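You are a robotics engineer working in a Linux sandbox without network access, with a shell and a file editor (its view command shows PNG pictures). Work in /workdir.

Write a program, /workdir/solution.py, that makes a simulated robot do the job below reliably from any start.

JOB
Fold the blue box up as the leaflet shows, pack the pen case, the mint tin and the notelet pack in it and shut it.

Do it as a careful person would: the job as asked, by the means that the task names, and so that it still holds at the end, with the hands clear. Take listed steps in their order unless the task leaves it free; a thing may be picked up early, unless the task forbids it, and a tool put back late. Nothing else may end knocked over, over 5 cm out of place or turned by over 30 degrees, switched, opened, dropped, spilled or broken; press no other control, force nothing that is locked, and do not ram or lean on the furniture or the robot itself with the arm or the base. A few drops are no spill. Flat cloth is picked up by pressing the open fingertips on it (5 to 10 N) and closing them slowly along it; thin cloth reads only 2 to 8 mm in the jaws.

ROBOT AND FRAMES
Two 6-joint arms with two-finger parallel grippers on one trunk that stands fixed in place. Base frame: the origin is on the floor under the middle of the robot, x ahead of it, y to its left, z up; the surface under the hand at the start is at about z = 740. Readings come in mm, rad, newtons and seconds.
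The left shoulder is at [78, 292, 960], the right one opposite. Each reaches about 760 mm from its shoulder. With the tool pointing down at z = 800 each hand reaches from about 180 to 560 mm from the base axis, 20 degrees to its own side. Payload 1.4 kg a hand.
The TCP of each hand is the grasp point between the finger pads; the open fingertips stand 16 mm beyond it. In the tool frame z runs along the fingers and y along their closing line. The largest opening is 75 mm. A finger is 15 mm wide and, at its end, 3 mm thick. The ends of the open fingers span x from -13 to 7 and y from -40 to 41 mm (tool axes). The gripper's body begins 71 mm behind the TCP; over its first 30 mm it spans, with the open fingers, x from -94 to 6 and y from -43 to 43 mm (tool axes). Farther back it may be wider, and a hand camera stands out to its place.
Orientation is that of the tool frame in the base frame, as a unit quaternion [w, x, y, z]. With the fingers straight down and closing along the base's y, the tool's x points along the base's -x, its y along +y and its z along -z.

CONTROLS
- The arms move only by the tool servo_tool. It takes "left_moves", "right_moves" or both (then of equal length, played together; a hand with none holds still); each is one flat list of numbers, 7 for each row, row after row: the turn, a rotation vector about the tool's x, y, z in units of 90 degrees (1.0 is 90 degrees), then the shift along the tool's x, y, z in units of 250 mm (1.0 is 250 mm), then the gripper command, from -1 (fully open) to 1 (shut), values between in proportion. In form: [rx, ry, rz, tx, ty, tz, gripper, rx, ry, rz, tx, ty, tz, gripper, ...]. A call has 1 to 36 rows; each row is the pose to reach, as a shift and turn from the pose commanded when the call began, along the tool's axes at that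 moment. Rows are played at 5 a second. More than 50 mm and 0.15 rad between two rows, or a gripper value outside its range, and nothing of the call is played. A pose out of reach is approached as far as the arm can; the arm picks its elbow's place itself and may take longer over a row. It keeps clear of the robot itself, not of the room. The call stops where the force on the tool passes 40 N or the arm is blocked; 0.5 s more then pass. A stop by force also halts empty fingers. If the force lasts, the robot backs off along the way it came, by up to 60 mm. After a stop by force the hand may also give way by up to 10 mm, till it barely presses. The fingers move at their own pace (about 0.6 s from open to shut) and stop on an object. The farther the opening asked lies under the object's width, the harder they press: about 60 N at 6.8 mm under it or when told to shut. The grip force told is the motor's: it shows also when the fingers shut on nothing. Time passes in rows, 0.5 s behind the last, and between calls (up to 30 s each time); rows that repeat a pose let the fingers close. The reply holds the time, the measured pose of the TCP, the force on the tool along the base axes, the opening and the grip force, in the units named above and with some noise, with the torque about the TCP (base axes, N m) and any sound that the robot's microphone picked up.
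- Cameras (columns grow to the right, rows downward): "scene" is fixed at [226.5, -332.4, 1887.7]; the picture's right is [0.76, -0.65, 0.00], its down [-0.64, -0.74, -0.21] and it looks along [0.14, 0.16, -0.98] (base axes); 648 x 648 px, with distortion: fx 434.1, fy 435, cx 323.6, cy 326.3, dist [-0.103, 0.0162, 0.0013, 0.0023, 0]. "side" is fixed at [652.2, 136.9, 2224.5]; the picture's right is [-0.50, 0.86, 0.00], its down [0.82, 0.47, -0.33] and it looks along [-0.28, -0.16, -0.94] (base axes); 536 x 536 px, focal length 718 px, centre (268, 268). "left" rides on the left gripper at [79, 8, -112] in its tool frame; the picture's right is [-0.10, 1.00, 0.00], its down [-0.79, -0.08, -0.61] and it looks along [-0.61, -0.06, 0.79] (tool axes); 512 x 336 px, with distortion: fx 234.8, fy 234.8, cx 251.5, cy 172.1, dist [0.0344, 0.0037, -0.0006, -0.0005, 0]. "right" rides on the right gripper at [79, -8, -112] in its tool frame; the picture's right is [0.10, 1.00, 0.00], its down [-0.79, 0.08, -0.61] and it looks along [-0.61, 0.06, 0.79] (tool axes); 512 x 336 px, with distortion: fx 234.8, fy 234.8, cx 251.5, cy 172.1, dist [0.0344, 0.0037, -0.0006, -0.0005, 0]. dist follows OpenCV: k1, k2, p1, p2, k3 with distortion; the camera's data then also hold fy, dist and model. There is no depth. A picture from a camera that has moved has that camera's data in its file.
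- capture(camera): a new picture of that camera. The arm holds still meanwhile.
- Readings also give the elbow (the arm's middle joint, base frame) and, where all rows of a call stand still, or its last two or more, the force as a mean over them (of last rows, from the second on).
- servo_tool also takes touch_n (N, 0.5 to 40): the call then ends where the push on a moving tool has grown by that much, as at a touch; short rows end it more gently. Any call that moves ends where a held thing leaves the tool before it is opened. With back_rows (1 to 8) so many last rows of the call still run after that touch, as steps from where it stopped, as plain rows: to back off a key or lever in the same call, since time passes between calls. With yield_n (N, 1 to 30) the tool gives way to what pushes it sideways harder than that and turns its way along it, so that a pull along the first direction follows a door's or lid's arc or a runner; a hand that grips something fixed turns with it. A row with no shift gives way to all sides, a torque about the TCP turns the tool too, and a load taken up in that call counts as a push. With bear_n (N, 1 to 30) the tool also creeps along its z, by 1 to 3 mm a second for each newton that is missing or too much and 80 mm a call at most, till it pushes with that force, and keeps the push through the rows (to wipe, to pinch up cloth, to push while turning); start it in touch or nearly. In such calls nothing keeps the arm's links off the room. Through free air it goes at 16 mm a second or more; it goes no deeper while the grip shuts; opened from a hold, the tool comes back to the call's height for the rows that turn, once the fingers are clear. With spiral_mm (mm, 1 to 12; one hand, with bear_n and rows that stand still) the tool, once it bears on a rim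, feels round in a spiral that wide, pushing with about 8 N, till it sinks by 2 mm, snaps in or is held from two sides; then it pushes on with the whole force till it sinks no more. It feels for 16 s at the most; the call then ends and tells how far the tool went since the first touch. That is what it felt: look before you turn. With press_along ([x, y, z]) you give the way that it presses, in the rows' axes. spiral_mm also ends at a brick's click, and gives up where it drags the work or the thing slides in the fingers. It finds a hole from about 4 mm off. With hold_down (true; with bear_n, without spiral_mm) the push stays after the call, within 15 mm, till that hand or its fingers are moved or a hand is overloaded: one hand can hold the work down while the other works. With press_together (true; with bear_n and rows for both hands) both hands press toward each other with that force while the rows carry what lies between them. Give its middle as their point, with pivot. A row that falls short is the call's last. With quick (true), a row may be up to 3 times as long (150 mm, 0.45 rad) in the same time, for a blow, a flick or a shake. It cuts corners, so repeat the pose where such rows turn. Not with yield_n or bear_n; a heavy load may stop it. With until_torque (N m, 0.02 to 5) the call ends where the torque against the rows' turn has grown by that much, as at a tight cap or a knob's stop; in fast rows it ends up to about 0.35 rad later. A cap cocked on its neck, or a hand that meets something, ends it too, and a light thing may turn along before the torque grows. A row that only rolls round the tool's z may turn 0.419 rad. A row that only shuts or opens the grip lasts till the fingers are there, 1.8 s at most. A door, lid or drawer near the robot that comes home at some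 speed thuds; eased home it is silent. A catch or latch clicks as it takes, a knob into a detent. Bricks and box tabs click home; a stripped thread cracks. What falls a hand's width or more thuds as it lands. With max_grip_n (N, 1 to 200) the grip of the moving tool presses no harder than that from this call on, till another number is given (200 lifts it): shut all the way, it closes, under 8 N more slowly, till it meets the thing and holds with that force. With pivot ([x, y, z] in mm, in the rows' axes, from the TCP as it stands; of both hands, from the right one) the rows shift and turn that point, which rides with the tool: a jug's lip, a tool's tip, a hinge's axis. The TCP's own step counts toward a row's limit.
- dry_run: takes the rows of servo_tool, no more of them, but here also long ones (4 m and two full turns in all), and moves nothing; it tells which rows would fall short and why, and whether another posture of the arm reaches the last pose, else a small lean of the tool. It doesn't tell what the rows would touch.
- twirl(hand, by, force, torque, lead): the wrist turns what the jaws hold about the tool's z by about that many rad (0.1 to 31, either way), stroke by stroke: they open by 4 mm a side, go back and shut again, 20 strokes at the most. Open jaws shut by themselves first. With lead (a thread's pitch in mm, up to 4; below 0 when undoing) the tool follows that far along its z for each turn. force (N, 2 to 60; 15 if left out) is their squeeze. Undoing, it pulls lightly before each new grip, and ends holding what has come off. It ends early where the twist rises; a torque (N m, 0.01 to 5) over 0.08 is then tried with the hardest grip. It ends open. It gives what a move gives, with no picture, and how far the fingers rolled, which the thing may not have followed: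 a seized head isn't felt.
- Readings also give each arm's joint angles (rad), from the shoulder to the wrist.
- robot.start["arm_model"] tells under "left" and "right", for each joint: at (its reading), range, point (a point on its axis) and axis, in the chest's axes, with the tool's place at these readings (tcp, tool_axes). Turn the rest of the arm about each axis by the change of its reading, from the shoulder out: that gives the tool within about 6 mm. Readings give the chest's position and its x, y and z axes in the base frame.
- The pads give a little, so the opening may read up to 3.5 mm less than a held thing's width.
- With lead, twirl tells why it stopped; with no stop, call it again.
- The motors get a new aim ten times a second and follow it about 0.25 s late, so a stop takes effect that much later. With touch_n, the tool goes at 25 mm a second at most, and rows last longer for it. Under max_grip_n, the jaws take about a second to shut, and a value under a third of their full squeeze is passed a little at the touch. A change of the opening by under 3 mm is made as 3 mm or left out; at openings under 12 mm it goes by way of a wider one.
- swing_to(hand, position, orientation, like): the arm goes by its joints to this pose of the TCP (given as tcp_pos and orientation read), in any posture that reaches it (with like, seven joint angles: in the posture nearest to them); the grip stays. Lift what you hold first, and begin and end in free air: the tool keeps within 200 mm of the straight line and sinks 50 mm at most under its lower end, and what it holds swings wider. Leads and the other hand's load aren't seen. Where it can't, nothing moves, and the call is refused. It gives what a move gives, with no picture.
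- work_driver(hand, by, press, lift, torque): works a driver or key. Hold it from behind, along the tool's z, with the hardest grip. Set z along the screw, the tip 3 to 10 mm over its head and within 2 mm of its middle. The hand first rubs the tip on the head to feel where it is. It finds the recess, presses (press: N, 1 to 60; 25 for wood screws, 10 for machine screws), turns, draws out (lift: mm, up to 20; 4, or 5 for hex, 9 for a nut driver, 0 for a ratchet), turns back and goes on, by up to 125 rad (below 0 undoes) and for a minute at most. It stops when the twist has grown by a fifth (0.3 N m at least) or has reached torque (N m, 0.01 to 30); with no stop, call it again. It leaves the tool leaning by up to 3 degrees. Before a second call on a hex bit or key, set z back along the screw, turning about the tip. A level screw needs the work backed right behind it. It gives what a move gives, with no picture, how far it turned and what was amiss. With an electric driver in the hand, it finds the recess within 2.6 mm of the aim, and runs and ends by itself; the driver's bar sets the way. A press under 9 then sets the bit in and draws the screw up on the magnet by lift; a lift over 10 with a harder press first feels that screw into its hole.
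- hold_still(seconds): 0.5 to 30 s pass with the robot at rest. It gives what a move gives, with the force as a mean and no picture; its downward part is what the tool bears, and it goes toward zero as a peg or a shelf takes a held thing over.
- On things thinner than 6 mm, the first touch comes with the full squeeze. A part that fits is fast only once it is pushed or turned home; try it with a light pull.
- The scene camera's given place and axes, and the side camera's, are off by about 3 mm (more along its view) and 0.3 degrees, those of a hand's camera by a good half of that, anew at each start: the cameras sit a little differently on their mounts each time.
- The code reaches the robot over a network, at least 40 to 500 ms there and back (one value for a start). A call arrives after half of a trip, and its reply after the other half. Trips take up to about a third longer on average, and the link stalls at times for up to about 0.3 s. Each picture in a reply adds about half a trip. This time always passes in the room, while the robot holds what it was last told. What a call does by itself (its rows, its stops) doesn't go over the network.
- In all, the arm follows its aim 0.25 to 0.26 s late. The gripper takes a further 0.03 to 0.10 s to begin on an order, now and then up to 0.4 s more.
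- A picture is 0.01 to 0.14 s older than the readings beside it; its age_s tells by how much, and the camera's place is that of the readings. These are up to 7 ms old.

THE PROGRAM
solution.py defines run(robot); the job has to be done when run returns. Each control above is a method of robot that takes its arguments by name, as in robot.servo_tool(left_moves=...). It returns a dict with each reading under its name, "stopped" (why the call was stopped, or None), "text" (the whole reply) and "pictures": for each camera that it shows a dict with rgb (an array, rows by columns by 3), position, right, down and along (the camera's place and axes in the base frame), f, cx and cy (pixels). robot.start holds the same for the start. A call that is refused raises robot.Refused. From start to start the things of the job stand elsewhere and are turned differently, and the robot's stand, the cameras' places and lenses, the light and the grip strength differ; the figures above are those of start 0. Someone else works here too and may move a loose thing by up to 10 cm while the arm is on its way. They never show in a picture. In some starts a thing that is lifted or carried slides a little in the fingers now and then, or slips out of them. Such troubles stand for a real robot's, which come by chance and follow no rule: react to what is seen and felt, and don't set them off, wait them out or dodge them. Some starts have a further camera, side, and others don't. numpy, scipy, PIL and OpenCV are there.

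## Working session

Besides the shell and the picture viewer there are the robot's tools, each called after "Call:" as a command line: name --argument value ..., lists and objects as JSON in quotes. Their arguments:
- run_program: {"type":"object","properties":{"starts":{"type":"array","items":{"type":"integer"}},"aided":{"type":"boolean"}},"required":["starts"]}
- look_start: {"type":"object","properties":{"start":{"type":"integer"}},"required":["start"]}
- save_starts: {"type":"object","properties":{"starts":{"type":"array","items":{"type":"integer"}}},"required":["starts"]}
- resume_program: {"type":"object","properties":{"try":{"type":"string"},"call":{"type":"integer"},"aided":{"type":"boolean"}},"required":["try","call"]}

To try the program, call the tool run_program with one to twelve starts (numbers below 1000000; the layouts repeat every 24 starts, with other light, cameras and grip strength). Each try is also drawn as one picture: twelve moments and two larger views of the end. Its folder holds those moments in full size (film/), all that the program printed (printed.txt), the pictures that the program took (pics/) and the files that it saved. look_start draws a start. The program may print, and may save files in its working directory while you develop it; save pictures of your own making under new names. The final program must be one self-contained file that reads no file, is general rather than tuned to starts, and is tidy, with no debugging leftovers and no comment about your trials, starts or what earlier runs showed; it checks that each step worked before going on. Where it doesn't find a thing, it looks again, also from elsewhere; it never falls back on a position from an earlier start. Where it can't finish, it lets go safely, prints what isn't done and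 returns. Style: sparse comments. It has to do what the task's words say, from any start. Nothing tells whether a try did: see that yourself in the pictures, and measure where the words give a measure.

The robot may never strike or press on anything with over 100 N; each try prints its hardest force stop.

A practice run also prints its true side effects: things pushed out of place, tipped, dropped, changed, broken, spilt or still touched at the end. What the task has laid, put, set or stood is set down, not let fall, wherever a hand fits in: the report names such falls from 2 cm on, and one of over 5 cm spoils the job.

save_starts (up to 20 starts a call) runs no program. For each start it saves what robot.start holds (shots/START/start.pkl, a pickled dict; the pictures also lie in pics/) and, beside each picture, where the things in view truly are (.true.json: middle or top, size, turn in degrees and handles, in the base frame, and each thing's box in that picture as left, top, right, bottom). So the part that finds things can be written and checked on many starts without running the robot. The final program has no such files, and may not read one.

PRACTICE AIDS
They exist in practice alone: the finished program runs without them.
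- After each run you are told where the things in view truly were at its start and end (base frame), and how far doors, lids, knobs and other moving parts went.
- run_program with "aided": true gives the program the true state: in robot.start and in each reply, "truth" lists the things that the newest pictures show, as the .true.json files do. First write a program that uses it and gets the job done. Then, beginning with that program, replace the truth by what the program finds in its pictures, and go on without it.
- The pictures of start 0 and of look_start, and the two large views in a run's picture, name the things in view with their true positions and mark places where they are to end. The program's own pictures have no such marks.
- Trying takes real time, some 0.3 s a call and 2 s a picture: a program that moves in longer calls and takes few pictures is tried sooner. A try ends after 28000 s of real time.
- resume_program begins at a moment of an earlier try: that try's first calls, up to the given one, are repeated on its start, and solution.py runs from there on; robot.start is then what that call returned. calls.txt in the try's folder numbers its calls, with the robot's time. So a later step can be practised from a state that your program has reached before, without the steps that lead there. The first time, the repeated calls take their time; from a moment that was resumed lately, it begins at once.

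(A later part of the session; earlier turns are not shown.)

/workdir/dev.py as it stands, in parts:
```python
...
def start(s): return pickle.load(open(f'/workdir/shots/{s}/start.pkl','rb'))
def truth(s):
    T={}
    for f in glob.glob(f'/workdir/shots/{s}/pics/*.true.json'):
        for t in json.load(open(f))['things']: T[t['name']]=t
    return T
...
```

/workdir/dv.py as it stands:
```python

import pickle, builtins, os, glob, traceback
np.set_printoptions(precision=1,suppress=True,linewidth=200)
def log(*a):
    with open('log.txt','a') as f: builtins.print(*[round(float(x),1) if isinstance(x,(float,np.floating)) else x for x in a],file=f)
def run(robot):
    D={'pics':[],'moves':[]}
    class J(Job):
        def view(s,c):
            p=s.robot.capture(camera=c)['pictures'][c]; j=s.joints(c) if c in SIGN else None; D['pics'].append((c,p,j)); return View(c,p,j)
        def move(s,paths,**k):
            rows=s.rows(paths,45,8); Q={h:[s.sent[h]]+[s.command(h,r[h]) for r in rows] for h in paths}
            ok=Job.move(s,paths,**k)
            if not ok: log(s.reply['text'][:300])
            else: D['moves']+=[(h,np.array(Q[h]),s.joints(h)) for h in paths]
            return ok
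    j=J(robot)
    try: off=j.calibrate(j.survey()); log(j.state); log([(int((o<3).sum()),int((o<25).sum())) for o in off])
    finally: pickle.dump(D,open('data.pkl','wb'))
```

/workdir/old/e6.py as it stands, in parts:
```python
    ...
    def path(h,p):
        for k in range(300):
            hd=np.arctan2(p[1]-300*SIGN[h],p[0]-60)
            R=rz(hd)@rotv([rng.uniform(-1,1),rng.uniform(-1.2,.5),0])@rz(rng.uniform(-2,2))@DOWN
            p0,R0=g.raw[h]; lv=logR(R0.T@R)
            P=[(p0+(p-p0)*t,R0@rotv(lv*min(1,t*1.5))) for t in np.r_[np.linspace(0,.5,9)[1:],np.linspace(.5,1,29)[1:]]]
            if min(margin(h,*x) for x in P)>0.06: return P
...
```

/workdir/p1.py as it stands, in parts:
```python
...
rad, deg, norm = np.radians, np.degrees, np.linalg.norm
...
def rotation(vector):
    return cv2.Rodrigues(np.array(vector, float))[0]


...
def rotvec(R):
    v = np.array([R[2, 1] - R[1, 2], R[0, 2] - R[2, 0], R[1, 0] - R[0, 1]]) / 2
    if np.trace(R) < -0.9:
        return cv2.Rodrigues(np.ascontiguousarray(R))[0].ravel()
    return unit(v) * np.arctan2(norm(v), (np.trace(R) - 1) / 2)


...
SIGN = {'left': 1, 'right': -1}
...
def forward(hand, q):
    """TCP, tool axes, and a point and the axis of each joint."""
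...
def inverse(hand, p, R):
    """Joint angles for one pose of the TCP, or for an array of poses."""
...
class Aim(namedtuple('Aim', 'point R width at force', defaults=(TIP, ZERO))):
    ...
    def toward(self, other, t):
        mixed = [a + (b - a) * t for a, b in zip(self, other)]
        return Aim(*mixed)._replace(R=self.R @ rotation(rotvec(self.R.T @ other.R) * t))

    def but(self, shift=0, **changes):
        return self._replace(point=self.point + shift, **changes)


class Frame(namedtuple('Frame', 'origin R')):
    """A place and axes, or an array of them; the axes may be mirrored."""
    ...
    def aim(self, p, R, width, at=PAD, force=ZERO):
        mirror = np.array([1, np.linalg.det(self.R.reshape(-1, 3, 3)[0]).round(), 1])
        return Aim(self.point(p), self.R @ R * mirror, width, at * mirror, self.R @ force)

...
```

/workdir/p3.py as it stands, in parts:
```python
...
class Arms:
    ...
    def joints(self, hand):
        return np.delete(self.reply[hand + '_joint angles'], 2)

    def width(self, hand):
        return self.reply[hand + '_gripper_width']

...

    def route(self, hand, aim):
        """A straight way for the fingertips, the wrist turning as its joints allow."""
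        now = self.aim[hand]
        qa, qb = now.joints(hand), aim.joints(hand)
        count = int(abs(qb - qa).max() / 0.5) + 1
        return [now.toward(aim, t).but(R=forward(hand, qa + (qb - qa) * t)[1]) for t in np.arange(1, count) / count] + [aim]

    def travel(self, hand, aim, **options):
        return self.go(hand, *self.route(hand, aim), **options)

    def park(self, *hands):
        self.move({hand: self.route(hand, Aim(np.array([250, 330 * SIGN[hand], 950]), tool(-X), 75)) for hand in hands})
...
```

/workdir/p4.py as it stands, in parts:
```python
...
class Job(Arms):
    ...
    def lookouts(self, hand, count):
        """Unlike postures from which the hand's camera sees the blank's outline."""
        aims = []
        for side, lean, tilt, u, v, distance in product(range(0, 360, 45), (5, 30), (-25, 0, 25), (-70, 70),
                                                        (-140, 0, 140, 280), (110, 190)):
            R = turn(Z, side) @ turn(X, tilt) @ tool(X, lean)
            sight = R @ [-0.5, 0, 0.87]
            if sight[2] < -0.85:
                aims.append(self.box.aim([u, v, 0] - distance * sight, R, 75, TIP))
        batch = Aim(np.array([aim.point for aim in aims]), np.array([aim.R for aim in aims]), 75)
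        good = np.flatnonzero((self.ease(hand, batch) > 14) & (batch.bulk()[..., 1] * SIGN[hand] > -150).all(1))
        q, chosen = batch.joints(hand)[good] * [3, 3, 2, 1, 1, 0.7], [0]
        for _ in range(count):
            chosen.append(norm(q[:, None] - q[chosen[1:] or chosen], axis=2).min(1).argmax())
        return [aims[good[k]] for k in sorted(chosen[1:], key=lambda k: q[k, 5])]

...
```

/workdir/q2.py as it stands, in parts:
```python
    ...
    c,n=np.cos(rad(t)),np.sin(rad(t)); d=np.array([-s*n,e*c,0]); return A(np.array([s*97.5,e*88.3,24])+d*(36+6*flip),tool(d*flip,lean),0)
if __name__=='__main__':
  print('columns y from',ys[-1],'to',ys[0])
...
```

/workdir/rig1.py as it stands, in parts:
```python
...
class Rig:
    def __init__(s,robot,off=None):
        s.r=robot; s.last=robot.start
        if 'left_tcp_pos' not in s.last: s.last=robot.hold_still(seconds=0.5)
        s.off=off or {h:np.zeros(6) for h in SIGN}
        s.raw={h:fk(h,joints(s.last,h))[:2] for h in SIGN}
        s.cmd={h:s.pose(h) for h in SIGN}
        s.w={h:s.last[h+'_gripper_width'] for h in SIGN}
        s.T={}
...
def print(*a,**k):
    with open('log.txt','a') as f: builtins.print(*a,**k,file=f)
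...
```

Call:
run_program --starts '[0,17,20,23]'

```text
start 0: the program crashed; ended at 3 s after 2 calls; force stops 0; side effects: none; picture: runs/041_start0/film.png
truly, at the start (base frame, mm): blue box middle [401.0, -12.0, 741.0], turned 161.0 degrees; pen case middle [265.0, -463.0, 750.0], turned 86.0 degrees; blue box inside top [400.0, -13.0, 743.0], turned 161.0 degrees; mint tin middle [258.0, 321.0, 750.0], turned -10.0 degrees; notelet pack middle [460.0, 296.0, 749.0], turned -165.0 degrees; blue box right front ear middle [324.0, 138.0, 741.0], turned to -0.0 degrees (shut 90.0, open 0.0); blue box wall top middle [447.0, 124.0, 741.0], turned to -0.0 degrees (shut 90.0, open 0.0); blue box inner wall middle [455.0, 149.0, 741.0], turned to 0.0 degrees (shut 90.0, open 0.0); blue box front wall middle [438.0, 98.0, 741.0], turned to -0.0 degrees (shut 90.0, open 0.0); blue box right side middle [287.0, 27.0, 741.0], turned to 0.0 degrees (shut 90.0, open 0.0); blue box right back ear middle [250.0, -83.0, 741.0], turned to 0.0 degrees (shut 90.0, open 0.0); blue box back wall middle [364.0, -122.0, 741.0], turned to -0.0 degrees (shut 90.0, open 0.0); blue box right lid wing middle [223.0, -194.0, 741.0], turned to 0.0 degrees (shut 90.0, open 0.0); blue box left front ear middle [553.0, 61.0, 741.0], turned to -0.0 degrees (shut 90.0, open 0.0); blue box lid middle [329.0, -226.0, 741.0], turned to 0.0 degrees (shut 90.0, open 0.0); blue box left side middle [515.0, -50.0, 741.0], turned to 0.0 degrees (shut 90.0, open 0.0)
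truly, at the end (base frame, mm): blue box middle [401.0, -12.0, 741.0], turned 161.0 degrees; pen case middle [265.0, -463.0, 750.0], turned 86.0 degrees; blue box inside top [400.0, -13.0, 743.0], turned 161.0 degrees; mint tin middle [258.0, 321.0, 750.0], turned -10.0 degrees; notelet pack middle [460.0, 296.0, 749.0], turned -165.0 degrees; blue box lid flap middle [295.0, -327.0, 741.0], turned to 0.0 degrees (shut 90.0, open 0.0); blue box lid middle [329.0, -226.0, 741.0], turned to 0.0 degrees (shut 90.0, open 0.0); blue box right lid wing middle [223.0, -194.0, 741.0], turned to 0.0 degrees (shut 90.0, open 0.0); blue box left lid wing middle [433.0, -265.0, 741.0], turned to 0.0 degrees (shut 90.0, open 0.0); blue box right front ear middle [324.0, 138.0, 741.0], turned to -0.0 degrees (shut 90.0, open 0.0); blue box back wall middle [364.0, -122.0, 741.0], turned to -0.0 degrees (shut 90.0, open 0.0); blue box right back ear middle [250.0, -83.0, 741.0], turned to 0.0 degrees (shut 90.0, open 0.0); blue box inner wall middle [455.0, 149.0, 741.0], turned to 0.0 degrees (shut 90.0, open 0.0); blue box wall top middle [447.0, 124.0, 741.0], turned to -0.0 degrees (shut 90.0, open 0.0); blue box left back ear middle [478.0, -159.0, 741.0], turned to 0.0 degrees (shut 90.0, open 0.0); blue box front wall middle [438.0, 98.0, 741.0], turned to -0.0 degrees (shut 90.0, open 0.0)
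truly, parts that move: blue box right front ear turns from 90 (shut) to 0 (open) degrees: -0 at the start, -0 to -0 on the way, -0 at the end; blue box wall top turns from 90 (shut) to 0 (open) degrees: -0 at the start, -0 to -0 on the way, -0 at the end; blue box inner wall turns from 90 (shut) to 0 (open) degrees: 0 at the start, 0 to 0 on the way, 0 at the end; blue box front wall turns from 90 (shut) to 0 (open) degrees: -0 at the start, -0 to -0 on the way, -0 at the end; blue box right side turns from 90 (shut) to 0 (open) degrees: 0 at the start, 0 to 0 on the way, 0 at the end; blue box right back ear turns from 90 (shut) to 0 (open) degrees: 0 at the start, 0 to 0 on the way, 0 at the end; blue box back wall turns from 90 (shut) to 0 (open) degrees: -0 at the start, -0 to -0 on the way, -0 at the end; blue box right lid wing turns from 90 (shut) to 0 (open) degrees: 0 at the start, 0 to 0 on the way, 0 at the end
Traceback (most recent call last):
  File "solution.py", line 583, in run
    try: off=j.calibrate(j.survey()); log(j.state); log([(int((o<3).sum()),int((o<25).sum())) for o in off])
             ~~~~~~~~~~~^^^^^^^^^^^^
  File "solution.py", line 560, in calibrate
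    for aim in self.lookouts(hand, 7):
               ~~~~~~~~~~~~~^^^^^^^^^
  File "solution.py", line 548, in lookouts
    good = np.flatnonzero((self.ease(hand, batch) > 14) & (batch.bulk()[..., 1] * SIGN[hand] > -150).all(1))
                           ~~~~~~~~~^^^^^^^^^^^^^
  File "solution.py", line 519, in ease
    return np.min([np.minimum(aim.ease(hand), self.room(aim.bulk(), BULK[:, 3]) / 2) for aim in aims], 0)
                              ~~~~~~~~^^^^^^
  File "solution.py", line 112, in ease
    return np.minimum(margin(self.joints(hand)), shelf_gap(self.bulk()) / 2)
                             ~~~~~~~~~~~^^^^^^
  File "solution.py", line 105, in joints
    return inverse(hand, self.point - self.R @ self.at, self.R)
                                      ~~~~~~~^~~~~~~~~
ValueError: matmul: Input operand 1 has a mismatch in its core dimension 0, with gufunc signature (n?,k),(k,m?)->(n?,m?) (size 3 is different from 0)

start 17: the program crashed; ended at 3 s after 2 calls; force stops 0; side effects: none; picture: runs/041_start17/film.png
truly, at the start (base frame, mm): blue box middle [431.0, 209.0, 741.0], turned -162.0 degrees; pen case middle [435.0, -248.0, 750.0], turned 139.0 degrees; blue box inside top [432.0, 207.0, 743.0], turned -162.0 degrees; mint tin middle [533.0, 453.0, 750.0], turned -69.0 degrees; notelet pack middle [428.0, 473.0, 749.0], turned 175.0 degrees; blue box right back ear middle [353.0, 62.0, 741.0], turned to 0.0 degrees (shut 90.0, open 0.0); blue box right lid wing middle [398.0, -44.0, 741.0], turned to 0.0 degrees (shut 90.0, open 0.0); blue box right front ear middle [280.0, 283.0, 741.0], turned to -0.0 degrees (shut 90.0, open 0.0); blue box inner wall middle [378.0, 371.0, 741.0], turned to 0.0 degrees (shut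 90.0, open 0.0); blue box wall top middle [386.0, 345.0, 741.0], turned to -0.0 degrees (shut 90.0, open 0.0); blue box front wall middle [395.0, 319.0, 741.0], turned to -0.0 degrees (shut 90.0, open 0.0); blue box right side middle [316.0, 171.0, 741.0], turned to 0.0 degrees (shut 90.0, open 0.0); blue box back wall middle [467.0, 99.0, 741.0], turned to -0.0 degrees (shut 90.0, open 0.0); blue box lid middle [502.0, -6.0, 741.0], turned to 0.0 degrees (shut 90.0, open 0.0); blue box left front ear middle [509.0, 358.0, 741.0], turned to -0.0 degrees (shut 90.0, open 0.0); blue box lid flap middle [535.0, -106.0, 741.0], turned to 0.0 degrees (shut 90.0, open 0.0)
truly, at the end (base frame, mm): blue box middle [431.0, 209.0, 741.0], turned -162.0 degrees; pen case middle [435.0, -248.0, 750.0], turned 139.0 degrees; blue box inside top [432.0, 207.0, 743.0], turned -162.0 degrees; mint tin middle [533.0, 453.0, 750.0], turned -69.0 degrees; notelet pack middle [428.0, 473.0, 749.0], turned 175.0 degrees; blue box right front ear middle [280.0, 283.0, 741.0], turned to -0.0 degrees (shut 90.0, open 0.0); blue box inner wall middle [378.0, 371.0, 741.0], turned to 0.0 degrees (shut 90.0, open 0.0); blue box wall top middle [386.0, 345.0, 741.0], turned to -0.0 degrees (shut 90.0, open 0.0); blue box front wall middle [395.0, 319.0, 741.0], turned to -0.0 degrees (shut 90.0, open 0.0); blue box right side middle [316.0, 171.0, 741.0], turned to 0.0 degrees (shut 90.0, open 0.0); blue box left front ear middle [509.0, 358.0, 741.0], turned to -0.0 degrees (shut 90.0, open 0.0); blue box right back ear middle [353.0, 62.0, 741.0], turned to 0.0 degrees (shut 90.0, open 0.0); blue box left side middle [546.0, 247.0, 741.0], turned to 0.0 degrees (shut 90.0, open 0.0);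 blue box back wall middle [467.0, 99.0, 741.0], turned to -0.0 degrees (shut 90.0, open 0.0); blue box right lid wing middle [398.0, -44.0, 741.0], turned to 0.0 degrees (shut 90.0, open 0.0); blue box lid flap middle [535.0, -106.0, 741.0], turned to 0.0 degrees (shut 90.0, open 0.0)
truly, parts that move: blue box right back ear turns from 90 (shut) to 0 (open) degrees: 0 at the start, 0 to 0 on the way, 0 at the end; blue box right lid wing turns from 90 (shut) to 0 (open) degrees: 0 at the start, 0 to 0 on the way, 0 at the end; blue box right front ear turns from 90 (shut) to 0 (open) degrees: -0 at the start, -0 to -0 on the way, -0 at the end; blue box inner wall turns from 90 (shut) to 0 (open) degrees: 0 at the start, 0 to 0 on the way, 0 at the end; blue box wall top turns from 90 (shut) to 0 (open) degrees: -0 at the start, -0 to -0 on the way, -0 at the end; blue box front wall turns from 90 (shut) to 0 (open) degrees: -0 at the start, -0 to -0 on the way, -0 at the end; blue box right side turns from 90 (shut) to 0 (open) degrees: 0 at the start, 0 to 0 on the way, 0 at the end; blue box back wall turns from 90 (shut) to 0 (open) degrees: -0 at the start, -0 to -0 on the way, -0 at the end
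Traceback (most recent call last):
  File "solution.py", line 583, in run
    try: off=j.calibrate(j.survey()); log(j.state); log([(int((o<3).sum()),int((o<25).sum())) for o in off])
             ~~~~~~~~~~~^^^^^^^^^^^^
  File "solution.py", line 560, in calibrate
    for aim in self.lookouts(hand, 7):
               ~~~~~~~~~~~~~^^^^^^^^^
  File "solution.py", line 548, in lookouts
    good = np.flatnonzero((self.ease(hand, batch) > 14) & (batch.bulk()[..., 1] * SIGN[hand] > -150).all(1))
                           ~~~~~~~~~^^^^^^^^^^^^^
  File "solution.py", line 519, in ease
    return np.min([np.minimum(aim.ease(hand), self.room(aim.bulk(), BULK[:, 3]) / 2) for aim in aims], 0)
                              ~~~~~~~~^^^^^^
  File "solution.py", line 112, in ease
    return np.minimum(margin(self.joints(hand)), shelf_gap(self.bulk()) / 2)
                             ~~~~~~~~~~~^^^^^^
  File "solution.py", line 105, in joints
    return inverse(hand, self.point - self.R @ self.at, self.R)
                                      ~~~~~~~^~~~~~~~~
ValueError: matmul: Input operand 1 has a mismatch in its core dimension 0, with gufunc signature (n?,k),(k,m?)->(n?,m?) (size 3 is different from 0)

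start 20: the program crashed; ended at 2 s after 2 calls; force stops 0; side effects: none; picture: runs/041_start20/film.png
truly, at the start (base frame, mm): blue box middle [264.0, 14.0, 741.0], turned 179.0 degrees; pen case middle [342.0, -526.0, 750.0], turned -137.0 degrees; blue box inside top [263.0, 12.0, 743.0], turned 179.0 degrees; mint tin middle [400.0, 295.0, 750.0], turned 35.0 degrees; notelet pack middle [258.0, 317.0, 749.0], turned -81.0 degrees; blue box front wall middle [266.0, 130.0, 741.0], turned to -0.0 degrees (shut 90.0, open 0.0); blue box wall top middle [267.0, 157.0, 741.0], turned to -0.0 degrees (shut 90.0, open 0.0); blue box inner wall middle [268.0, 184.0, 741.0], turned to 0.0 degrees (shut 90.0, open 0.0); blue box left front ear middle [387.0, 129.0, 741.0], turned to -0.0 degrees (shut 90.0, open 0.0); blue box left side middle [384.0, 11.0, 741.0], turned to 0.0 degrees (shut 90.0, open 0.0); blue box back wall middle [261.0, -102.0, 741.0], turned to -0.0 degrees (shut 90.0, open 0.0); blue box left back ear middle [381.0, -104.0, 741.0], turned to 0.0 degrees (shut 90.0, open 0.0); blue box lid middle [258.0, -212.0, 741.0], turned to 0.0 degrees (shut 90.0, open 0.0); blue box left lid wing middle [369.0, -218.0, 741.0], turned to 0.0 degrees (shut 90.0, open 0.0); blue box right side middle [143.0, 17.0, 741.0], turned to 0.0 degrees (shut 90.0, open 0.0); blue box right back ear middle [140.0, -98.0, 741.0], turned to 0.0 degrees (shut 90.0, open 0.0)
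truly, at the end (base frame, mm): blue box middle [264.0, 14.0, 741.0], turned 179.0 degrees; pen case middle [342.0, -526.0, 750.0], turned -137.0 degrees; blue box inside top [263.0, 12.0, 743.0], turned 179.0 degrees; mint tin middle [400.0, 295.0, 750.0], turned 35.0 degrees; notelet pack middle [258.0, 317.0, 749.0], turned -81.0 degrees; blue box lid flap middle [255.0, -318.0, 741.0], turned to 0.0 degrees (shut 90.0, open 0.0); blue box lid middle [258.0, -212.0, 741.0], turned to 0.0 degrees (shut 90.0, open 0.0); blue box inner wall middle [268.0, 184.0, 741.0], turned to 0.0 degrees (shut 90.0, open 0.0); blue box right lid wing middle [147.0, -213.0, 741.0], turned to 0.0 degrees (shut 90.0, open 0.0); blue box left lid wing middle [369.0, -218.0, 741.0], turned to 0.0 degrees (shut 90.0, open 0.0); blue box wall top middle [267.0, 157.0, 741.0], turned to -0.0 degrees (shut 90.0, open 0.0); blue box front wall middle [266.0, 130.0, 741.0], turned to -0.0 degrees (shut 90.0, open 0.0); blue box back wall middle [261.0, -102.0, 741.0], turned to -0.0 degrees (shut 90.0, open 0.0); blue box left front ear middle [387.0, 129.0, 741.0], turned to -0.0 degrees (shut 90.0, open 0.0); blue box right back ear middle [140.0, -98.0, 741.0], turned to 0.0 degrees (shut 90.0, open 0.0); blue box left back ear middle [381.0, -104.0, 741.0], turned to 0.0 degrees (shut 90.0, open 0.0)
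truly, parts that move: blue box front wall turns from 90 (shut) to 0 (open) degrees: -0 at the start, -0 to -0 on the way, -0 at the end; blue box wall top turns from 90 (shut) to 0 (open) degrees: -0 at the start, -0 to -0 on the way, -0 at the end; blue box inner wall turns from 90 (shut) to 0 (open) degrees: 0 at the start, 0 to 0 on the way, 0 at the end; blue box left front ear turns from 90 (shut) to 0 (open) degrees: -0 at the start, -0 to -0 on the way, -0 at the end; blue box left side turns from 90 (shut) to 0 (open) degrees: 0 at the start, 0 to 0 on the way, 0 at the end; blue box back wall turns from 90 (shut) to 0 (open) degrees: -0 at the start, -0 to -0 on the way, -0 at the end; blue box left back ear turns from 90 (shut) to 0 (open) degrees: 0 at the start, 0 to 0 on the way, 0 at the end; blue box lid turns from 90 (shut) to 0 (open) degrees: 0 at the start, 0 to 0 on the way, 0 at the end
Traceback (most recent call last):
  File "solution.py", line 583, in run
    try: off=j.calibrate(j.survey()); log(j.state); log([(int((o<3).sum()),int((o<25).sum())) for o in off])
             ~~~~~~~~~~~^^^^^^^^^^^^
  File "solution.py", line 560, in calibrate
    for aim in self.lookouts(hand, 7):
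               ~~~~~~~~~~~~~^^^^^^^^^
  File "solution.py", line 548, in lookouts
    good = np.flatnonzero((self.ease(hand, batch) > 14) & (batch.bulk()[..., 1] * SIGN[hand] > -150).all(1))
                           ~~~~~~~~~^^^^^^^^^^^^^
  File "solution.py", line 519, in ease
    return np.min([np.minimum(aim.ease(hand), self.room(aim.bulk(), BULK[:, 3]) / 2) for aim in aims], 0)
                              ~~~~~~~~^^^^^^
  File "solution.py", line 112, in ease
    return np.minimum(margin(self.joints(hand)), shelf_gap(self.bulk()) / 2)
                             ~~~~~~~~~~~^^^^^^
  File "solution.py", line 105, in joints
    return inverse(hand, self.point - self.R @ self.at, self.R)
                                      ~~~~~~~^~~~~~~~~
ValueError: matmul: Input operand 1 has a mismatch in its core dimension 0, with gufunc signature (n?,k),(k,m?)->(n?,m?) (size 3 is different from 0)

start 23: the program crashed; ended at 2 s after 2 calls; force stops 0; side effects: none; picture: runs/041_start23/film.png
truly, at the start (base frame, mm): blue box middle [441.0, -51.0, 741.0], turned 168.0 degrees; pen case middle [441.0, -552.0, 750.0], turned -26.0 degrees; blue box inside top [441.0, -53.0, 743.0], turned 168.0 degrees; mint tin middle [522.0, 250.0, 750.0], turned 53.0 degrees; notelet pack middle [296.0, 157.0, 749.0], turned -139.0 degrees; blue box right back ear middle [300.0, -139.0, 741.0], turned to 0.0 degrees (shut 90.0, open 0.0); blue box right front ear middle [347.0, 88.0, 741.0], turned to -0.0 degrees (shut 90.0, open 0.0); blue box right side middle [323.0, -27.0, 741.0], turned to 0.0 degrees (shut 90.0, open 0.0); blue box right lid wing middle [286.0, -253.0, 741.0], turned to 0.0 degrees (shut 90.0, open 0.0); blue box back wall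 middle [418.0, -165.0, 741.0], turned to -0.0 degrees (shut 90.0, open 0.0); blue box lid middle [395.0, -273.0, 741.0], turned to 0.0 degrees (shut 90.0, open 0.0); blue box front wall middle [465.0, 62.0, 741.0], turned to -0.0 degrees (shut 90.0, open 0.0); blue box wall top middle [470.0, 89.0, 741.0], turned to -0.0 degrees (shut 90.0, open 0.0); blue box inner wall middle [476.0, 115.0, 741.0], turned to 0.0 degrees (shut 90.0, open 0.0); blue box left back ear middle [536.0, -188.0, 741.0], turned to 0.0 degrees (shut 90.0, open 0.0); blue box lid flap middle [374.0, -377.0, 741.0], turned to 0.0 degrees (shut 90.0, open 0.0)
truly, at the end (base frame, mm): blue box middle [441.0, -51.0, 741.0], turned 168.0 degrees; pen case middle [441.0, -552.0, 750.0], turned -26.0 degrees; blue box inside top [441.0, -53.0, 743.0], turned 168.0 degrees; mint tin middle [522.0, 250.0, 750.0], turned 53.0 degrees; notelet pack middle [296.0, 157.0, 749.0], turned -139.0 degrees; blue box right lid wing middle [286.0, -253.0, 741.0], turned to 0.0 degrees (shut 90.0, open 0.0); blue box lid flap middle [374.0, -377.0, 741.0], turned to 0.0 degrees (shut 90.0, open 0.0); blue box lid middle [395.0, -273.0, 741.0], turned to 0.0 degrees (shut 90.0, open 0.0); blue box right back ear middle [300.0, -139.0, 741.0], turned to 0.0 degrees (shut 90.0, open 0.0); blue box back wall middle [418.0, -165.0, 741.0], turned to -0.0 degrees (shut 90.0, open 0.0); blue box left lid wing middle [503.0, -298.0, 741.0], turned to 0.0 degrees (shut 90.0, open 0.0); blue box right front ear middle [347.0, 88.0, 741.0], turned to -0.0 degrees (shut 90.0, open 0.0); blue box inner wall middle [476.0, 115.0, 741.0], turned to 0.0 degrees (shut 90.0, open 0.0); blue box right side middle [323.0, -27.0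, 741.0], turned to 0.0 degrees (shut 90.0, open 0.0); blue box left back ear middle [536.0, -188.0, 741.0], turned to 0.0 degrees (shut 90.0, open 0.0); blue box wall top middle [470.0, 89.0, 741.0], turned to -0.0 degrees (shut 90.0, open 0.0)
truly, parts that move: blue box right back ear turns from 90 (shut) to 0 (open) degrees: 0 at the start, 0 to 0 on the way, 0 at the end; blue box right front ear turns from 90 (shut) to 0 (open) degrees: -0 at the start, -0 to -0 on the way, -0 at the end; blue box right side turns from 90 (shut) to 0 (open) degrees: 0 at the start, 0 to 0 on the way, 0 at the end; blue box right lid wing turns from 90 (shut) to 0 (open) degrees: 0 at the start, 0 to 0 on the way, 0 at the end; blue box back wall turns from 90 (shut) to 0 (open) degrees: -0 at the start, -0 to -0 on the way, -0 at the end; blue box lid turns from 90 (shut) to 0 (open) degrees: 0 at the start, 0 to 0 on the way, 0 at the end; blue box front wall turns from 90 (shut) to 0 (open) degrees: -0 at the start, -0 to -0 on the way, -0 at the end; blue box wall top turns from 90 (shut) to 0 (open) degrees: -0 at the start, -0 to -0 on the way, -0 at the end
Traceback (most recent call last):
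  File "solution.py", line 583, in run
    try: off=j.calibrate(j.survey()); log(j.state); log([(int((o<3).sum()),int((o<25).sum())) for o in off])
             ~~~~~~~~~~~^^^^^^^^^^^^
  File "solution.py", line 560, in calibrate
    for aim in self.lookouts(hand, 7):
               ~~~~~~~~~~~~~^^^^^^^^^
  File "solution.py", line 548, in lookouts
    good = np.flatnonzero((self.ease(hand, batch) > 14) & (batch.bulk()[..., 1] * SIGN[hand] > -150).all(1))
                           ~~~~~~~~~^^^^^^^^^^^^^
  File "solution.py", line 519, in ease
    return np.min([np.minimum(aim.ease(hand), self.room(aim.bulk(), BULK[:, 3]) / 2) for aim in aims], 0)
                              ~~~~~~~~^^^^^^
  File "solution.py", line 112, in ease
    return np.minimum(margin(self.joints(hand)), shelf_gap(self.bulk()) / 2)
                             ~~~~~~~~~~~^^^^^^
  File "solution.py", line 105, in joints
    return inverse(hand, self.point - self.R @ self.at, self.R)
                                      ~~~~~~~^~~~~~~~~
ValueError: matmul: Input operand 1 has a mismatch in its core dimension 0, with gufunc signature (n?,k),(k,m?)->(n?,m?) (size 3 is different from 0)
```

```bash
cd /workdir; for d in $(ls -d runs/* | tail -4); do echo $d; cat $d/log.txt; stat -c '%y' $d/solution.py $d/data.pkl; done
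```

```text
runs/041_start0
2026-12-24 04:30:49.094070963 +0000
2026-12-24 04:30:55.213060916 +0000
runs/041_start17
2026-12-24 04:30:48.955380044 +0000
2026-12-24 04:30:55.025060924 +0000
runs/041_start20
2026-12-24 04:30:49.643440540 +0000
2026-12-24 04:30:56.163999312 +0000
runs/041_start23
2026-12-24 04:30:49.994442935 +0000
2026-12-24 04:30:56.163999312 +0000cat: runs/041_start0/log.txt: No such file or directory
cat: runs/041_start17/log.txt: No such file or directory
cat: runs/041_start20/log.txt: No such file or directory
cat: runs/041_start23/log.txt: No such file or directory
```

```bash
cd /workdir && sed -i 's/product(range(0, 360, 45), (5, 30), (-25, 0, 25), (-70, 70),/product(range(0, 360, 45), (-25, 10), (-25, 0, 25), (-70, 70),/; s/if sight\[2\] < -0.85:/if sight[2] * distance < -95:/; s/(-140, 0, 140, 280), (110, 190))/(-140, 0, 140, 280), (130, 200))/' p4.py && cat > mock.py <<'E'
import sys,runpy,os,numpy as np,dev,p1
from p1 import forward,inverse,rotation,SIGN
class M:
    Refused=RuntimeError; mock=True
    def __init__(s,n):
        s.start=dev.start(n); s.T=dev.truth(n); s.start['truth']=list(s.T.values()); s.layout=n
        s.p={h:forward(h,np.delete(s.start[h+'_joint angles'],2))[:2] for h in SIGN}; s.w={h:75 for h in SIGN}; s.n=0; s.t=0
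    def rep(s):
        r=dict(s.start); r['text']=''; s.n+=1; r['time']=s.t
        for h in SIGN: r[h+'_joint angles']=np.insert(inverse(h,*s.p[h]),2,0); r[h+'_tcp_pos']=s.p[h][0]; r[h+'_gripper_width']=s.w[h]
        return r
    def servo_tool(s,**k):
        for h in SIGN:
            if h+'_moves' in k:
                m=np.reshape(k[h+'_moves'],(-1,7)); p,R=s.p[h]; r=m[-1]; m0=np.r_[np.zeros((1,7)),m]
                assert np.linalg.norm(np.diff(m0,axis=0)[:,3:6],axis=1).max()<0.2 and len(m)<=36
                assert max(np.linalg.norm(p1.rotvec(rotation(a[:3]*np.pi/2).T@rotation(b[:3]*np.pi/2))) for a,b in zip(m0,m))<0.15
                s.p[h]=(p+R@r[3:6]*250,R@rotation(r[:3]*np.pi/2)); s.w[h]=(1-r[6])*37.5
        s.t+=len(m)/5+.7
        return s.rep()
    def capture(s,camera): return s.start
    def hold_still(s,seconds): assert .5<=seconds<=30; s.t+=seconds; return s.rep()
if __name__=='__main__':
    src=os.path.abspath('solution.py'); os.makedirs('/tmp/mock',exist_ok=True); os.chdir('/tmp/mock')
    if os.path.exists('log.txt'): os.remove('log.txt')
    for n in (range(24) if sys.argv[1]=='all' else map(int,sys.argv[1:])):
        m=M(n); runpy.run_path(src)['run'](m); print('mock ok',n,'calls',m.n,'time',int(m.t))
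E
cat p1.py p2.py p3.py p4.py dv.py > solution.py; time python3 mock.py 0 9 17 20 5
```

```text
mock ok 0 calls 17 time 52
mock ok 9 calls 17 time 49
mock ok 17 calls 17 time 52
mock ok 20 calls 17 time 51Traceback (most recent call last):
  File "/workdir/mock.py", line 27, in <module>
    m=M(n); runpy.run_path(src)['run'](m); print('mock ok',n,'calls',m.n,'time',int(m.t))
            ~~~~~~~~~~~~~~~~~~~~~~~~~~^^^
  File "/workdir/solution.py", line 583, in run
    try: off=j.calibrate(j.survey()); log(j.state); log([(int((o<3).sum()),int((o<25).sum())) for o in off])
             ~~~~~~~~~~~^^^^^^^^^^^^
  File "/workdir/solution.py", line 561, in calibrate
    self.travel(hand, aim)
    ~~~~~~~~~~~^^^^^^^^^^^
  File "/workdir/solution.py", line 495, in travel
    return self.go(hand, *self.route(hand, aim), **options)
           ~~~~~~~^^^^^^^^^^^^^^^^^^^^^^^^^^^^^^^^^^^^^^^^^
  File "/workdir/solution.py", line 482, in go
    return self.move({hand: aims}, **options)
           ~~~~~~~~~^^^^^^^^^^^^^^^^^^^^^^^^^
  File "/workdir/solution.py", line 578, in move
    ok=Job.move(s,paths,**k)
  File "/workdir/solution.py", line 463, in move
    raise Failed('a pose is out of reach')
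<run_path>.Failed: a pose is out of reach

real	0m17.741s
user	0m21.607s
sys	0m0.324s
```

```bash
cd /workdir && python3 - <<'E'
s=open('p3.py').read()
a=s.index('    def route('); b=s.index('    def travel(')
s=s[:a]+'''    def route(self, hand, aim):
        """A way by the joints, raised where the fingertips would sink."""
        now, way = self.aim[hand], []
        qa, qb = now.joints(hand), aim.joints(hand)
        for t in np.linspace(0, 1, int(abs(qb - qa).max() / 0.45) + 2)[1:-1]:
            between, pose = now.toward(aim, t), Frame(*forward(hand, qa + (qb - qa) * t)[:2])
            point = pose.point(between.at)
            way.append(between.but(R=pose.R, point=point + Z * max(0, between.point[2] - point[2])))
        return way + [aim]

'''+s[b:]
open('p3.py','w').write(s)
s=open('p1.py').read()
s=s.replace("return self._replace(point=self.point + shift, **changes)","return self._replace(**{'point': self.point + shift, **changes})")
open('p1.py','w').write(s)
E
cat p1.py p2.py p3.py p4.py dv.py > solution.py; time python3 mock.py 5 23 4 10 12 2>&1 | tail
```

```text
mock ok 5 calls 17 time 53
mock ok 23 calls 17 time 52
mock ok 4 calls 17 time 53
mock ok 10 calls 17 time 55
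mock ok 12 calls 17 time 54
real	0m17.412s
user	0m22.163s
sys	0m0.370s
```

Call:
run_program --starts '[9,17,20,23]'

```text
start 9: the program ran to its end; ended at 56 s after 32 calls; force stops 0; side effects: none; picture: runs/042_start9/film.png
truly, at the start (base frame, mm): blue box middle [490.0, -140.0, 741.0], turned -8.0 degrees; pen case middle [364.0, -404.0, 750.0], turned -27.0 degrees; blue box inside top [491.0, -139.0, 743.0], turned -8.0 degrees; mint tin middle [471.0, 363.0, 750.0], turned 0.0 degrees; notelet pack middle [483.0, 280.0, 749.0], turned 98.0 degrees; blue box left side middle [371.0, -124.0, 741.0], turned to 0.0 degrees (shut 90.0, open 0.0); blue box left lid wing middle [412.0, 102.0, 741.0], turned to 0.0 degrees (shut 90.0, open 0.0); blue box left back ear middle [387.0, -10.0, 741.0], turned to 0.0 degrees (shut 90.0, open 0.0); blue box left front ear middle [355.0, -241.0, 741.0], turned to -0.0 degrees (shut 90.0, open 0.0); blue box front wall middle [475.0, -255.0, 741.0], turned to -0.0 degrees (shut 90.0, open 0.0); blue box back wall middle [506.0, -26.0, 741.0], turned to -0.0 degrees (shut 90.0, open 0.0); blue box lid middle [521.0, 84.0, 741.0], turned to 0.0 degrees (shut 90.0, open 0.0); blue box wall top middle [471.0, -282.0, 741.0], turned to -0.0 degrees (shut 90.0, open 0.0); blue box inner wall middle [467.0, -309.0, 741.0], turned to 0.0 degrees (shut 90.0, open 0.0); blue box lid flap middle [535.0, 189.0, 741.0], turned to 0.0 degrees (shut 90.0, open 0.0); blue box right side middle [610.0, -157.0, 741.0], turned to 0.0 degrees (shut 90.0, open 0.0)
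truly, at the end (base frame, mm): blue box middle [490.0, -140.0, 741.0], turned -8.0 degrees; pen case middle [364.0, -404.0, 750.0], turned -27.0 degrees; blue box inside top [491.0, -139.0, 743.0], turned -8.0 degrees; mint tin middle [471.0, 363.0, 750.0], turned 0.0 degrees; notelet pack middle [483.0, 280.0, 749.0], turned 98.0 degrees; blue box left front ear middle [355.0, -241.0, 741.0], turned to -0.0 degrees (shut 90.0, open 0.0); blue box inner wall middle [467.0, -309.0, 741.0], turned to 0.0 degrees (shut 90.0, open 0.0); blue box wall top middle [471.0, -282.0, 741.0], turned to -0.0 degrees (shut 90.0, open 0.0); blue box front wall middle [475.0, -255.0, 741.0], turned to -0.0 degrees (shut 90.0, open 0.0); blue box left side middle [371.0, -124.0, 741.0], turned to 0.0 degrees (shut 90.0, open 0.0); blue box left lid wing middle [412.0, 102.0, 741.0], turned to 0.0 degrees (shut 90.0, open 0.0); blue box lid flap middle [535.0, 189.0, 741.0], turned to 0.0 degrees (shut 90.0, open 0.0); blue box left back ear middle [387.0, -10.0, 741.0], turned to 0.0 degrees (shut 90.0, open 0.0); blue box right front ear middle [594.0, -273.0, 741.0], turned to -0.0 degrees (shut 90.0, open 0.0); blue box lid middle [521.0, 84.0, 741.0], turned to 0.0 degrees (shut 90.0, open 0.0)
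truly, parts that move: blue box left side turns from 90 (shut) to 0 (open) degrees: 0 at the start, 0 to 0 on the way, 0 at the end; blue box left lid wing turns from 90 (shut) to 0 (open) degrees: 0 at the start, 0 to 0 on the way, 0 at the end; blue box left back ear turns from 90 (shut) to 0 (open) degrees: 0 at the start, 0 to 0 on the way, 0 at the end; blue box left front ear turns from 90 (shut) to 0 (open) degrees: -0 at the start, -0 to -0 on the way, -0 at the end; blue box front wall turns from 90 (shut) to 0 (open) degrees: -0 at the start, -0 to -0 on the way, -0 at the end; blue box back wall turns from 90 (shut) to 0 (open) degrees: -0 at the start, -0 to -0 on the way, -0 at the end; blue box lid turns from 90 (shut) to 0 (open) degrees: 0 at the start, 0 to 0 on the way, 0 at the end; blue box wall top turns from 90 (shut) to 0 (open) degrees: -0 at the start, -0 to -0 on the way, -0 at the end

start 17: the program ran to its end; ended at 64 s after 32 calls; force stops 0; side effects: none; picture: runs/042_start17/film.png
truly, at the start (base frame, mm): blue box middle [431.0, 209.0, 741.0], turned -162.0 degrees; pen case middle [435.0, -248.0, 750.0], turned 139.0 degrees; blue box inside top [432.0, 207.0, 743.0], turned -162.0 degrees; mint tin middle [533.0, 453.0, 750.0], turned -69.0 degrees; notelet pack middle [428.0, 473.0, 749.0], turned 175.0 degrees; blue box right back ear middle [353.0, 62.0, 741.0], turned to 0.0 degrees (shut 90.0, open 0.0); blue box right lid wing middle [398.0, -44.0, 741.0], turned to 0.0 degrees (shut 90.0, open 0.0); blue box right front ear middle [280.0, 283.0, 741.0], turned to -0.0 degrees (shut 90.0, open 0.0); blue box inner wall middle [378.0, 371.0, 741.0], turned to 0.0 degrees (shut 90.0,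 open 0.0); blue box wall top middle [386.0, 345.0, 741.0], turned to -0.0 degrees (shut 90.0, open 0.0); blue box front wall middle [395.0, 319.0, 741.0], turned to -0.0 degrees (shut 90.0, open 0.0); blue box right side middle [316.0, 171.0, 741.0], turned to 0.0 degrees (shut 90.0, open 0.0); blue box back wall middle [467.0, 99.0, 741.0], turned to -0.0 degrees (shut 90.0, open 0.0); blue box lid middle [502.0, -6.0, 741.0], turned to 0.0 degrees (shut 90.0, open 0.0); blue box left front ear middle [509.0, 358.0, 741.0], turned to -0.0 degrees (shut 90.0, open 0.0); blue box lid flap middle [535.0, -106.0, 741.0], turned to 0.0 degrees (shut 90.0, open 0.0)
truly, at the end (base frame, mm): blue box middle [431.0, 209.0, 741.0], turned -162.0 degrees; pen case middle [435.0, -248.0, 750.0], turned 139.0 degrees; blue box inside top [432.0, 207.0, 743.0], turned -162.0 degrees; mint tin middle [533.0, 453.0, 750.0], turned -69.0 degrees; notelet pack middle [428.0, 473.0, 749.0], turned 175.0 degrees; blue box right front ear middle [280.0, 283.0, 741.0], turned to -0.0 degrees (shut 90.0, open 0.0); blue box inner wall middle [378.0, 371.0, 741.0], turned to 0.0 degrees (shut 90.0, open 0.0); blue box wall top middle [386.0, 345.0, 741.0], turned to -0.0 degrees (shut 90.0, open 0.0); blue box front wall middle [395.0, 319.0, 741.0], turned to -0.0 degrees (shut 90.0, open 0.0); blue box right side middle [316.0, 171.0, 741.0], turned to 0.0 degrees (shut 90.0, open 0.0); blue box left front ear middle [509.0, 358.0, 741.0], turned to -0.0 degrees (shut 90.0, open 0.0); blue box right back ear middle [353.0, 62.0, 741.0], turned to 0.0 degrees (shut 90.0, open 0.0); blue box left side middle [546.0, 247.0, 741.0], turned to 0.0 degrees (shut 90.0, open 0.0); blue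 box back wall middle [467.0, 99.0, 741.0], turned to -0.0 degrees (shut 90.0, open 0.0); blue box right lid wing middle [398.0, -44.0, 741.0], turned to 0.0 degrees (shut 90.0, open 0.0); blue box lid flap middle [535.0, -106.0, 741.0], turned to 0.0 degrees (shut 90.0, open 0.0)
truly, parts that move: blue box right back ear turns from 90 (shut) to 0 (open) degrees: 0 at the start, 0 to 0 on the way, 0 at the end; blue box right lid wing turns from 90 (shut) to 0 (open) degrees: 0 at the start, 0 to 0 on the way, 0 at the end; blue box right front ear turns from 90 (shut) to 0 (open) degrees: -0 at the start, -0 to -0 on the way, -0 at the end; blue box inner wall turns from 90 (shut) to 0 (open) degrees: 0 at the start, 0 to 0 on the way, 0 at the end; blue box wall top turns from 90 (shut) to 0 (open) degrees: -0 at the start, -0 to -0 on the way, -0 at the end; blue box front wall turns from 90 (shut) to 0 (open) degrees: -0 at the start, -0 to -0 on the way, -0 at the end; blue box right side turns from 90 (shut) to 0 (open) degrees: 0 at the start, 0 to 0 on the way, 0 at the end; blue box back wall turns from 90 (shut) to 0 (open) degrees: -0 at the start, -0 to -0 on the way, -0 at the end

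start 20: the program ran to its end; ended at 56 s after 32 calls; force stops 0; side effects: none; picture: runs/042_start20/film.png
truly, at the start (base frame, mm): blue box middle [264.0, 14.0, 741.0], turned 179.0 degrees; pen case middle [342.0, -526.0, 750.0], turned -137.0 degrees; blue box inside top [263.0, 12.0, 743.0], turned 179.0 degrees; mint tin middle [400.0, 295.0, 750.0], turned 35.0 degrees; notelet pack middle [258.0, 317.0, 749.0], turned -81.0 degrees; blue box front wall middle [266.0, 130.0, 741.0], turned to -0.0 degrees (shut 90.0, open 0.0); blue box wall top middle [267.0, 157.0, 741.0], turned to -0.0 degrees (shut 90.0, open 0.0); blue box inner wall middle [268.0, 184.0, 741.0], turned to 0.0 degrees (shut 90.0, open 0.0); blue box left front ear middle [387.0, 129.0, 741.0], turned to -0.0 degrees (shut 90.0, open 0.0); blue box left side middle [384.0, 11.0, 741.0], turned to 0.0 degrees (shut 90.0, open 0.0); blue box back wall middle [261.0, -102.0, 741.0], turned to -0.0 degrees (shut 90.0, open 0.0); blue box left back ear middle [381.0, -104.0, 741.0], turned to 0.0 degrees (shut 90.0, open 0.0); blue box lid middle [258.0, -212.0, 741.0], turned to 0.0 degrees (shut 90.0, open 0.0); blue box left lid wing middle [369.0, -218.0, 741.0], turned to 0.0 degrees (shut 90.0, open 0.0); blue box right side middle [143.0, 17.0, 741.0], turned to 0.0 degrees (shut 90.0, open 0.0); blue box right back ear middle [140.0, -98.0, 741.0], turned to 0.0 degrees (shut 90.0, open 0.0)
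truly, at the end (base frame, mm): blue box middle [264.0, 14.0, 741.0], turned 179.0 degrees; pen case middle [342.0, -526.0, 750.0], turned -137.0 degrees; blue box inside top [263.0, 12.0, 743.0], turned 179.0 degrees; mint tin middle [400.0, 295.0, 750.0], turned 35.0 degrees; notelet pack middle [258.0, 317.0, 749.0], turned -81.0 degrees; blue box lid flap middle [255.0, -318.0, 741.0], turned to 0.0 degrees (shut 90.0, open 0.0); blue box lid middle [258.0, -212.0, 741.0], turned to 0.0 degrees (shut 90.0, open 0.0); blue box inner wall middle [268.0, 184.0, 741.0], turned to 0.0 degrees (shut 90.0, open 0.0); blue box right lid wing middle [147.0, -213.0, 741.0], turned to 0.0 degrees (shut 90.0, open 0.0); blue box left lid wing middle [369.0, -218.0, 741.0], turned to 0.0 degrees (shut 90.0, open 0.0); blue box wall top middle [267.0, 157.0, 741.0], turned to -0.0 degrees (shut 90.0, open 0.0); blue box front wall middle [266.0, 130.0, 741.0], turned to -0.0 degrees (shut 90.0, open 0.0); blue box back wall middle [261.0, -102.0, 741.0], turned to -0.0 degrees (shut 90.0, open 0.0); blue box left front ear middle [387.0, 129.0, 741.0], turned to -0.0 degrees (shut 90.0, open 0.0); blue box right back ear middle [140.0, -98.0, 741.0], turned to 0.0 degrees (shut 90.0, open 0.0); blue box left back ear middle [381.0, -104.0, 741.0], turned to 0.0 degrees (shut 90.0, open 0.0)
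truly, parts that move: blue box front wall turns from 90 (shut) to 0 (open) degrees: -0 at the start, -0 to -0 on the way, -0 at the end; blue box wall top turns from 90 (shut) to 0 (open) degrees: -0 at the start, -0 to -0 on the way, -0 at the end; blue box inner wall turns from 90 (shut) to 0 (open) degrees: 0 at the start, 0 to 0 on the way, 0 at the end; blue box left front ear turns from 90 (shut) to 0 (open) degrees: -0 at the start, -0 to -0 on the way, -0 at the end; blue box left side turns from 90 (shut) to 0 (open) degrees: 0 at the start, 0 to 0 on the way, 0 at the end; blue box back wall turns from 90 (shut) to 0 (open) degrees: -0 at the start, -0 to -0 on the way, -0 at the end; blue box left back ear turns from 90 (shut) to 0 (open) degrees: 0 at the start, 0 to 0 on the way, 0 at the end; blue box lid turns from 90 (shut) to 0 (open) degrees: 0 at the start, 0 to 0 on the way, 0 at the end

start 23: the program ran to its end; ended at 57 s after 32 calls; force stops 0; side effects: none; picture: runs/042_start23/film.png
truly, at the start (base frame, mm): blue box middle [441.0, -51.0, 741.0], turned 168.0 degrees; pen case middle [441.0, -552.0, 750.0], turned -26.0 degrees; blue box inside top [441.0, -53.0, 743.0], turned 168.0 degrees; mint tin middle [522.0, 250.0, 750.0], turned 53.0 degrees; notelet pack middle [296.0, 157.0, 749.0], turned -139.0 degrees; blue box right back ear middle [300.0, -139.0, 741.0], turned to 0.0 degrees (shut 90.0, open 0.0); blue box right front ear middle [347.0, 88.0, 741.0], turned to -0.0 degrees (shut 90.0, open 0.0); blue box right side middle [323.0, -27.0, 741.0], turned to 0.0 degrees (shut 90.0, open 0.0); blue box right lid wing middle [286.0, -253.0, 741.0], turned to 0.0 degrees (shut 90.0, open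 0.0); blue box back wall middle [418.0, -165.0, 741.0], turned to -0.0 degrees (shut 90.0, open 0.0); blue box lid middle [395.0, -273.0, 741.0], turned to 0.0 degrees (shut 90.0, open 0.0); blue box front wall middle [465.0, 62.0, 741.0], turned to -0.0 degrees (shut 90.0, open 0.0); blue box wall top middle [470.0, 89.0, 741.0], turned to -0.0 degrees (shut 90.0, open 0.0); blue box inner wall middle [476.0, 115.0, 741.0], turned to 0.0 degrees (shut 90.0, open 0.0); blue box left back ear middle [536.0, -188.0, 741.0], turned to 0.0 degrees (shut 90.0, open 0.0); blue box lid flap middle [374.0, -377.0, 741.0], turned to 0.0 degrees (shut 90.0, open 0.0)
truly, at the end (base frame, mm): blue box middle [441.0, -51.0, 741.0], turned 168.0 degrees; pen case middle [441.0, -552.0, 750.0], turned -26.0 degrees; blue box inside top [441.0, -53.0, 743.0], turned 168.0 degrees; mint tin middle [522.0, 250.0, 750.0], turned 53.0 degrees; notelet pack middle [296.0, 157.0, 749.0], turned -139.0 degrees; blue box right lid wing middle [286.0, -253.0, 741.0], turned to 0.0 degrees (shut 90.0, open 0.0); blue box lid flap middle [374.0, -377.0, 741.0], turned to 0.0 degrees (shut 90.0, open 0.0); blue box lid middle [395.0, -273.0, 741.0], turned to 0.0 degrees (shut 90.0, open 0.0); blue box right back ear middle [300.0, -139.0, 741.0], turned to 0.0 degrees (shut 90.0, open 0.0); blue box back wall middle [418.0, -165.0, 741.0], turned to -0.0 degrees (shut 90.0, open 0.0); blue box left lid wing middle [503.0, -298.0, 741.0], turned to 0.0 degrees (shut 90.0, open 0.0); blue box right front ear middle [347.0, 88.0, 741.0], turned to -0.0 degrees (shut 90.0, open 0.0); blue box inner wall middle [476.0, 115.0, 741.0], turned to 0.0 degrees (shut 90.0, open 0.0); blue box right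 side middle [323.0, -27.0, 741.0], turned to 0.0 degrees (shut 90.0, open 0.0); blue box left back ear middle [536.0, -188.0, 741.0], turned to 0.0 degrees (shut 90.0, open 0.0); blue box wall top middle [470.0, 89.0, 741.0], turned to -0.0 degrees (shut 90.0, open 0.0)
truly, parts that move: blue box right back ear turns from 90 (shut) to 0 (open) degrees: 0 at the start, 0 to 0 on the way, 0 at the end; blue box right front ear turns from 90 (shut) to 0 (open) degrees: -0 at the start, -0 to -0 on the way, -0 at the end; blue box right side turns from 90 (shut) to 0 (open) degrees: 0 at the start, 0 to 0 on the way, 0 at the end; blue box right lid wing turns from 90 (shut) to 0 (open) degrees: 0 at the start, 0 to 0 on the way, 0 at the end; blue box back wall turns from 90 (shut) to 0 (open) degrees: -0 at the start, -0 to -0 on the way, -0 at the end; blue box lid turns from 90 (shut) to 0 (open) degrees: 0 at the start, 0 to 0 on the way, 0 at the end; blue box front wall turns from 90 (shut) to 0 (open) degrees: -0 at the start, -0 to -0 on the way, -0 at the end; blue box wall top turns from 90 (shut) to 0 (open) degrees: -0 at the start, -0 to -0 on the way, -0 at the end
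```

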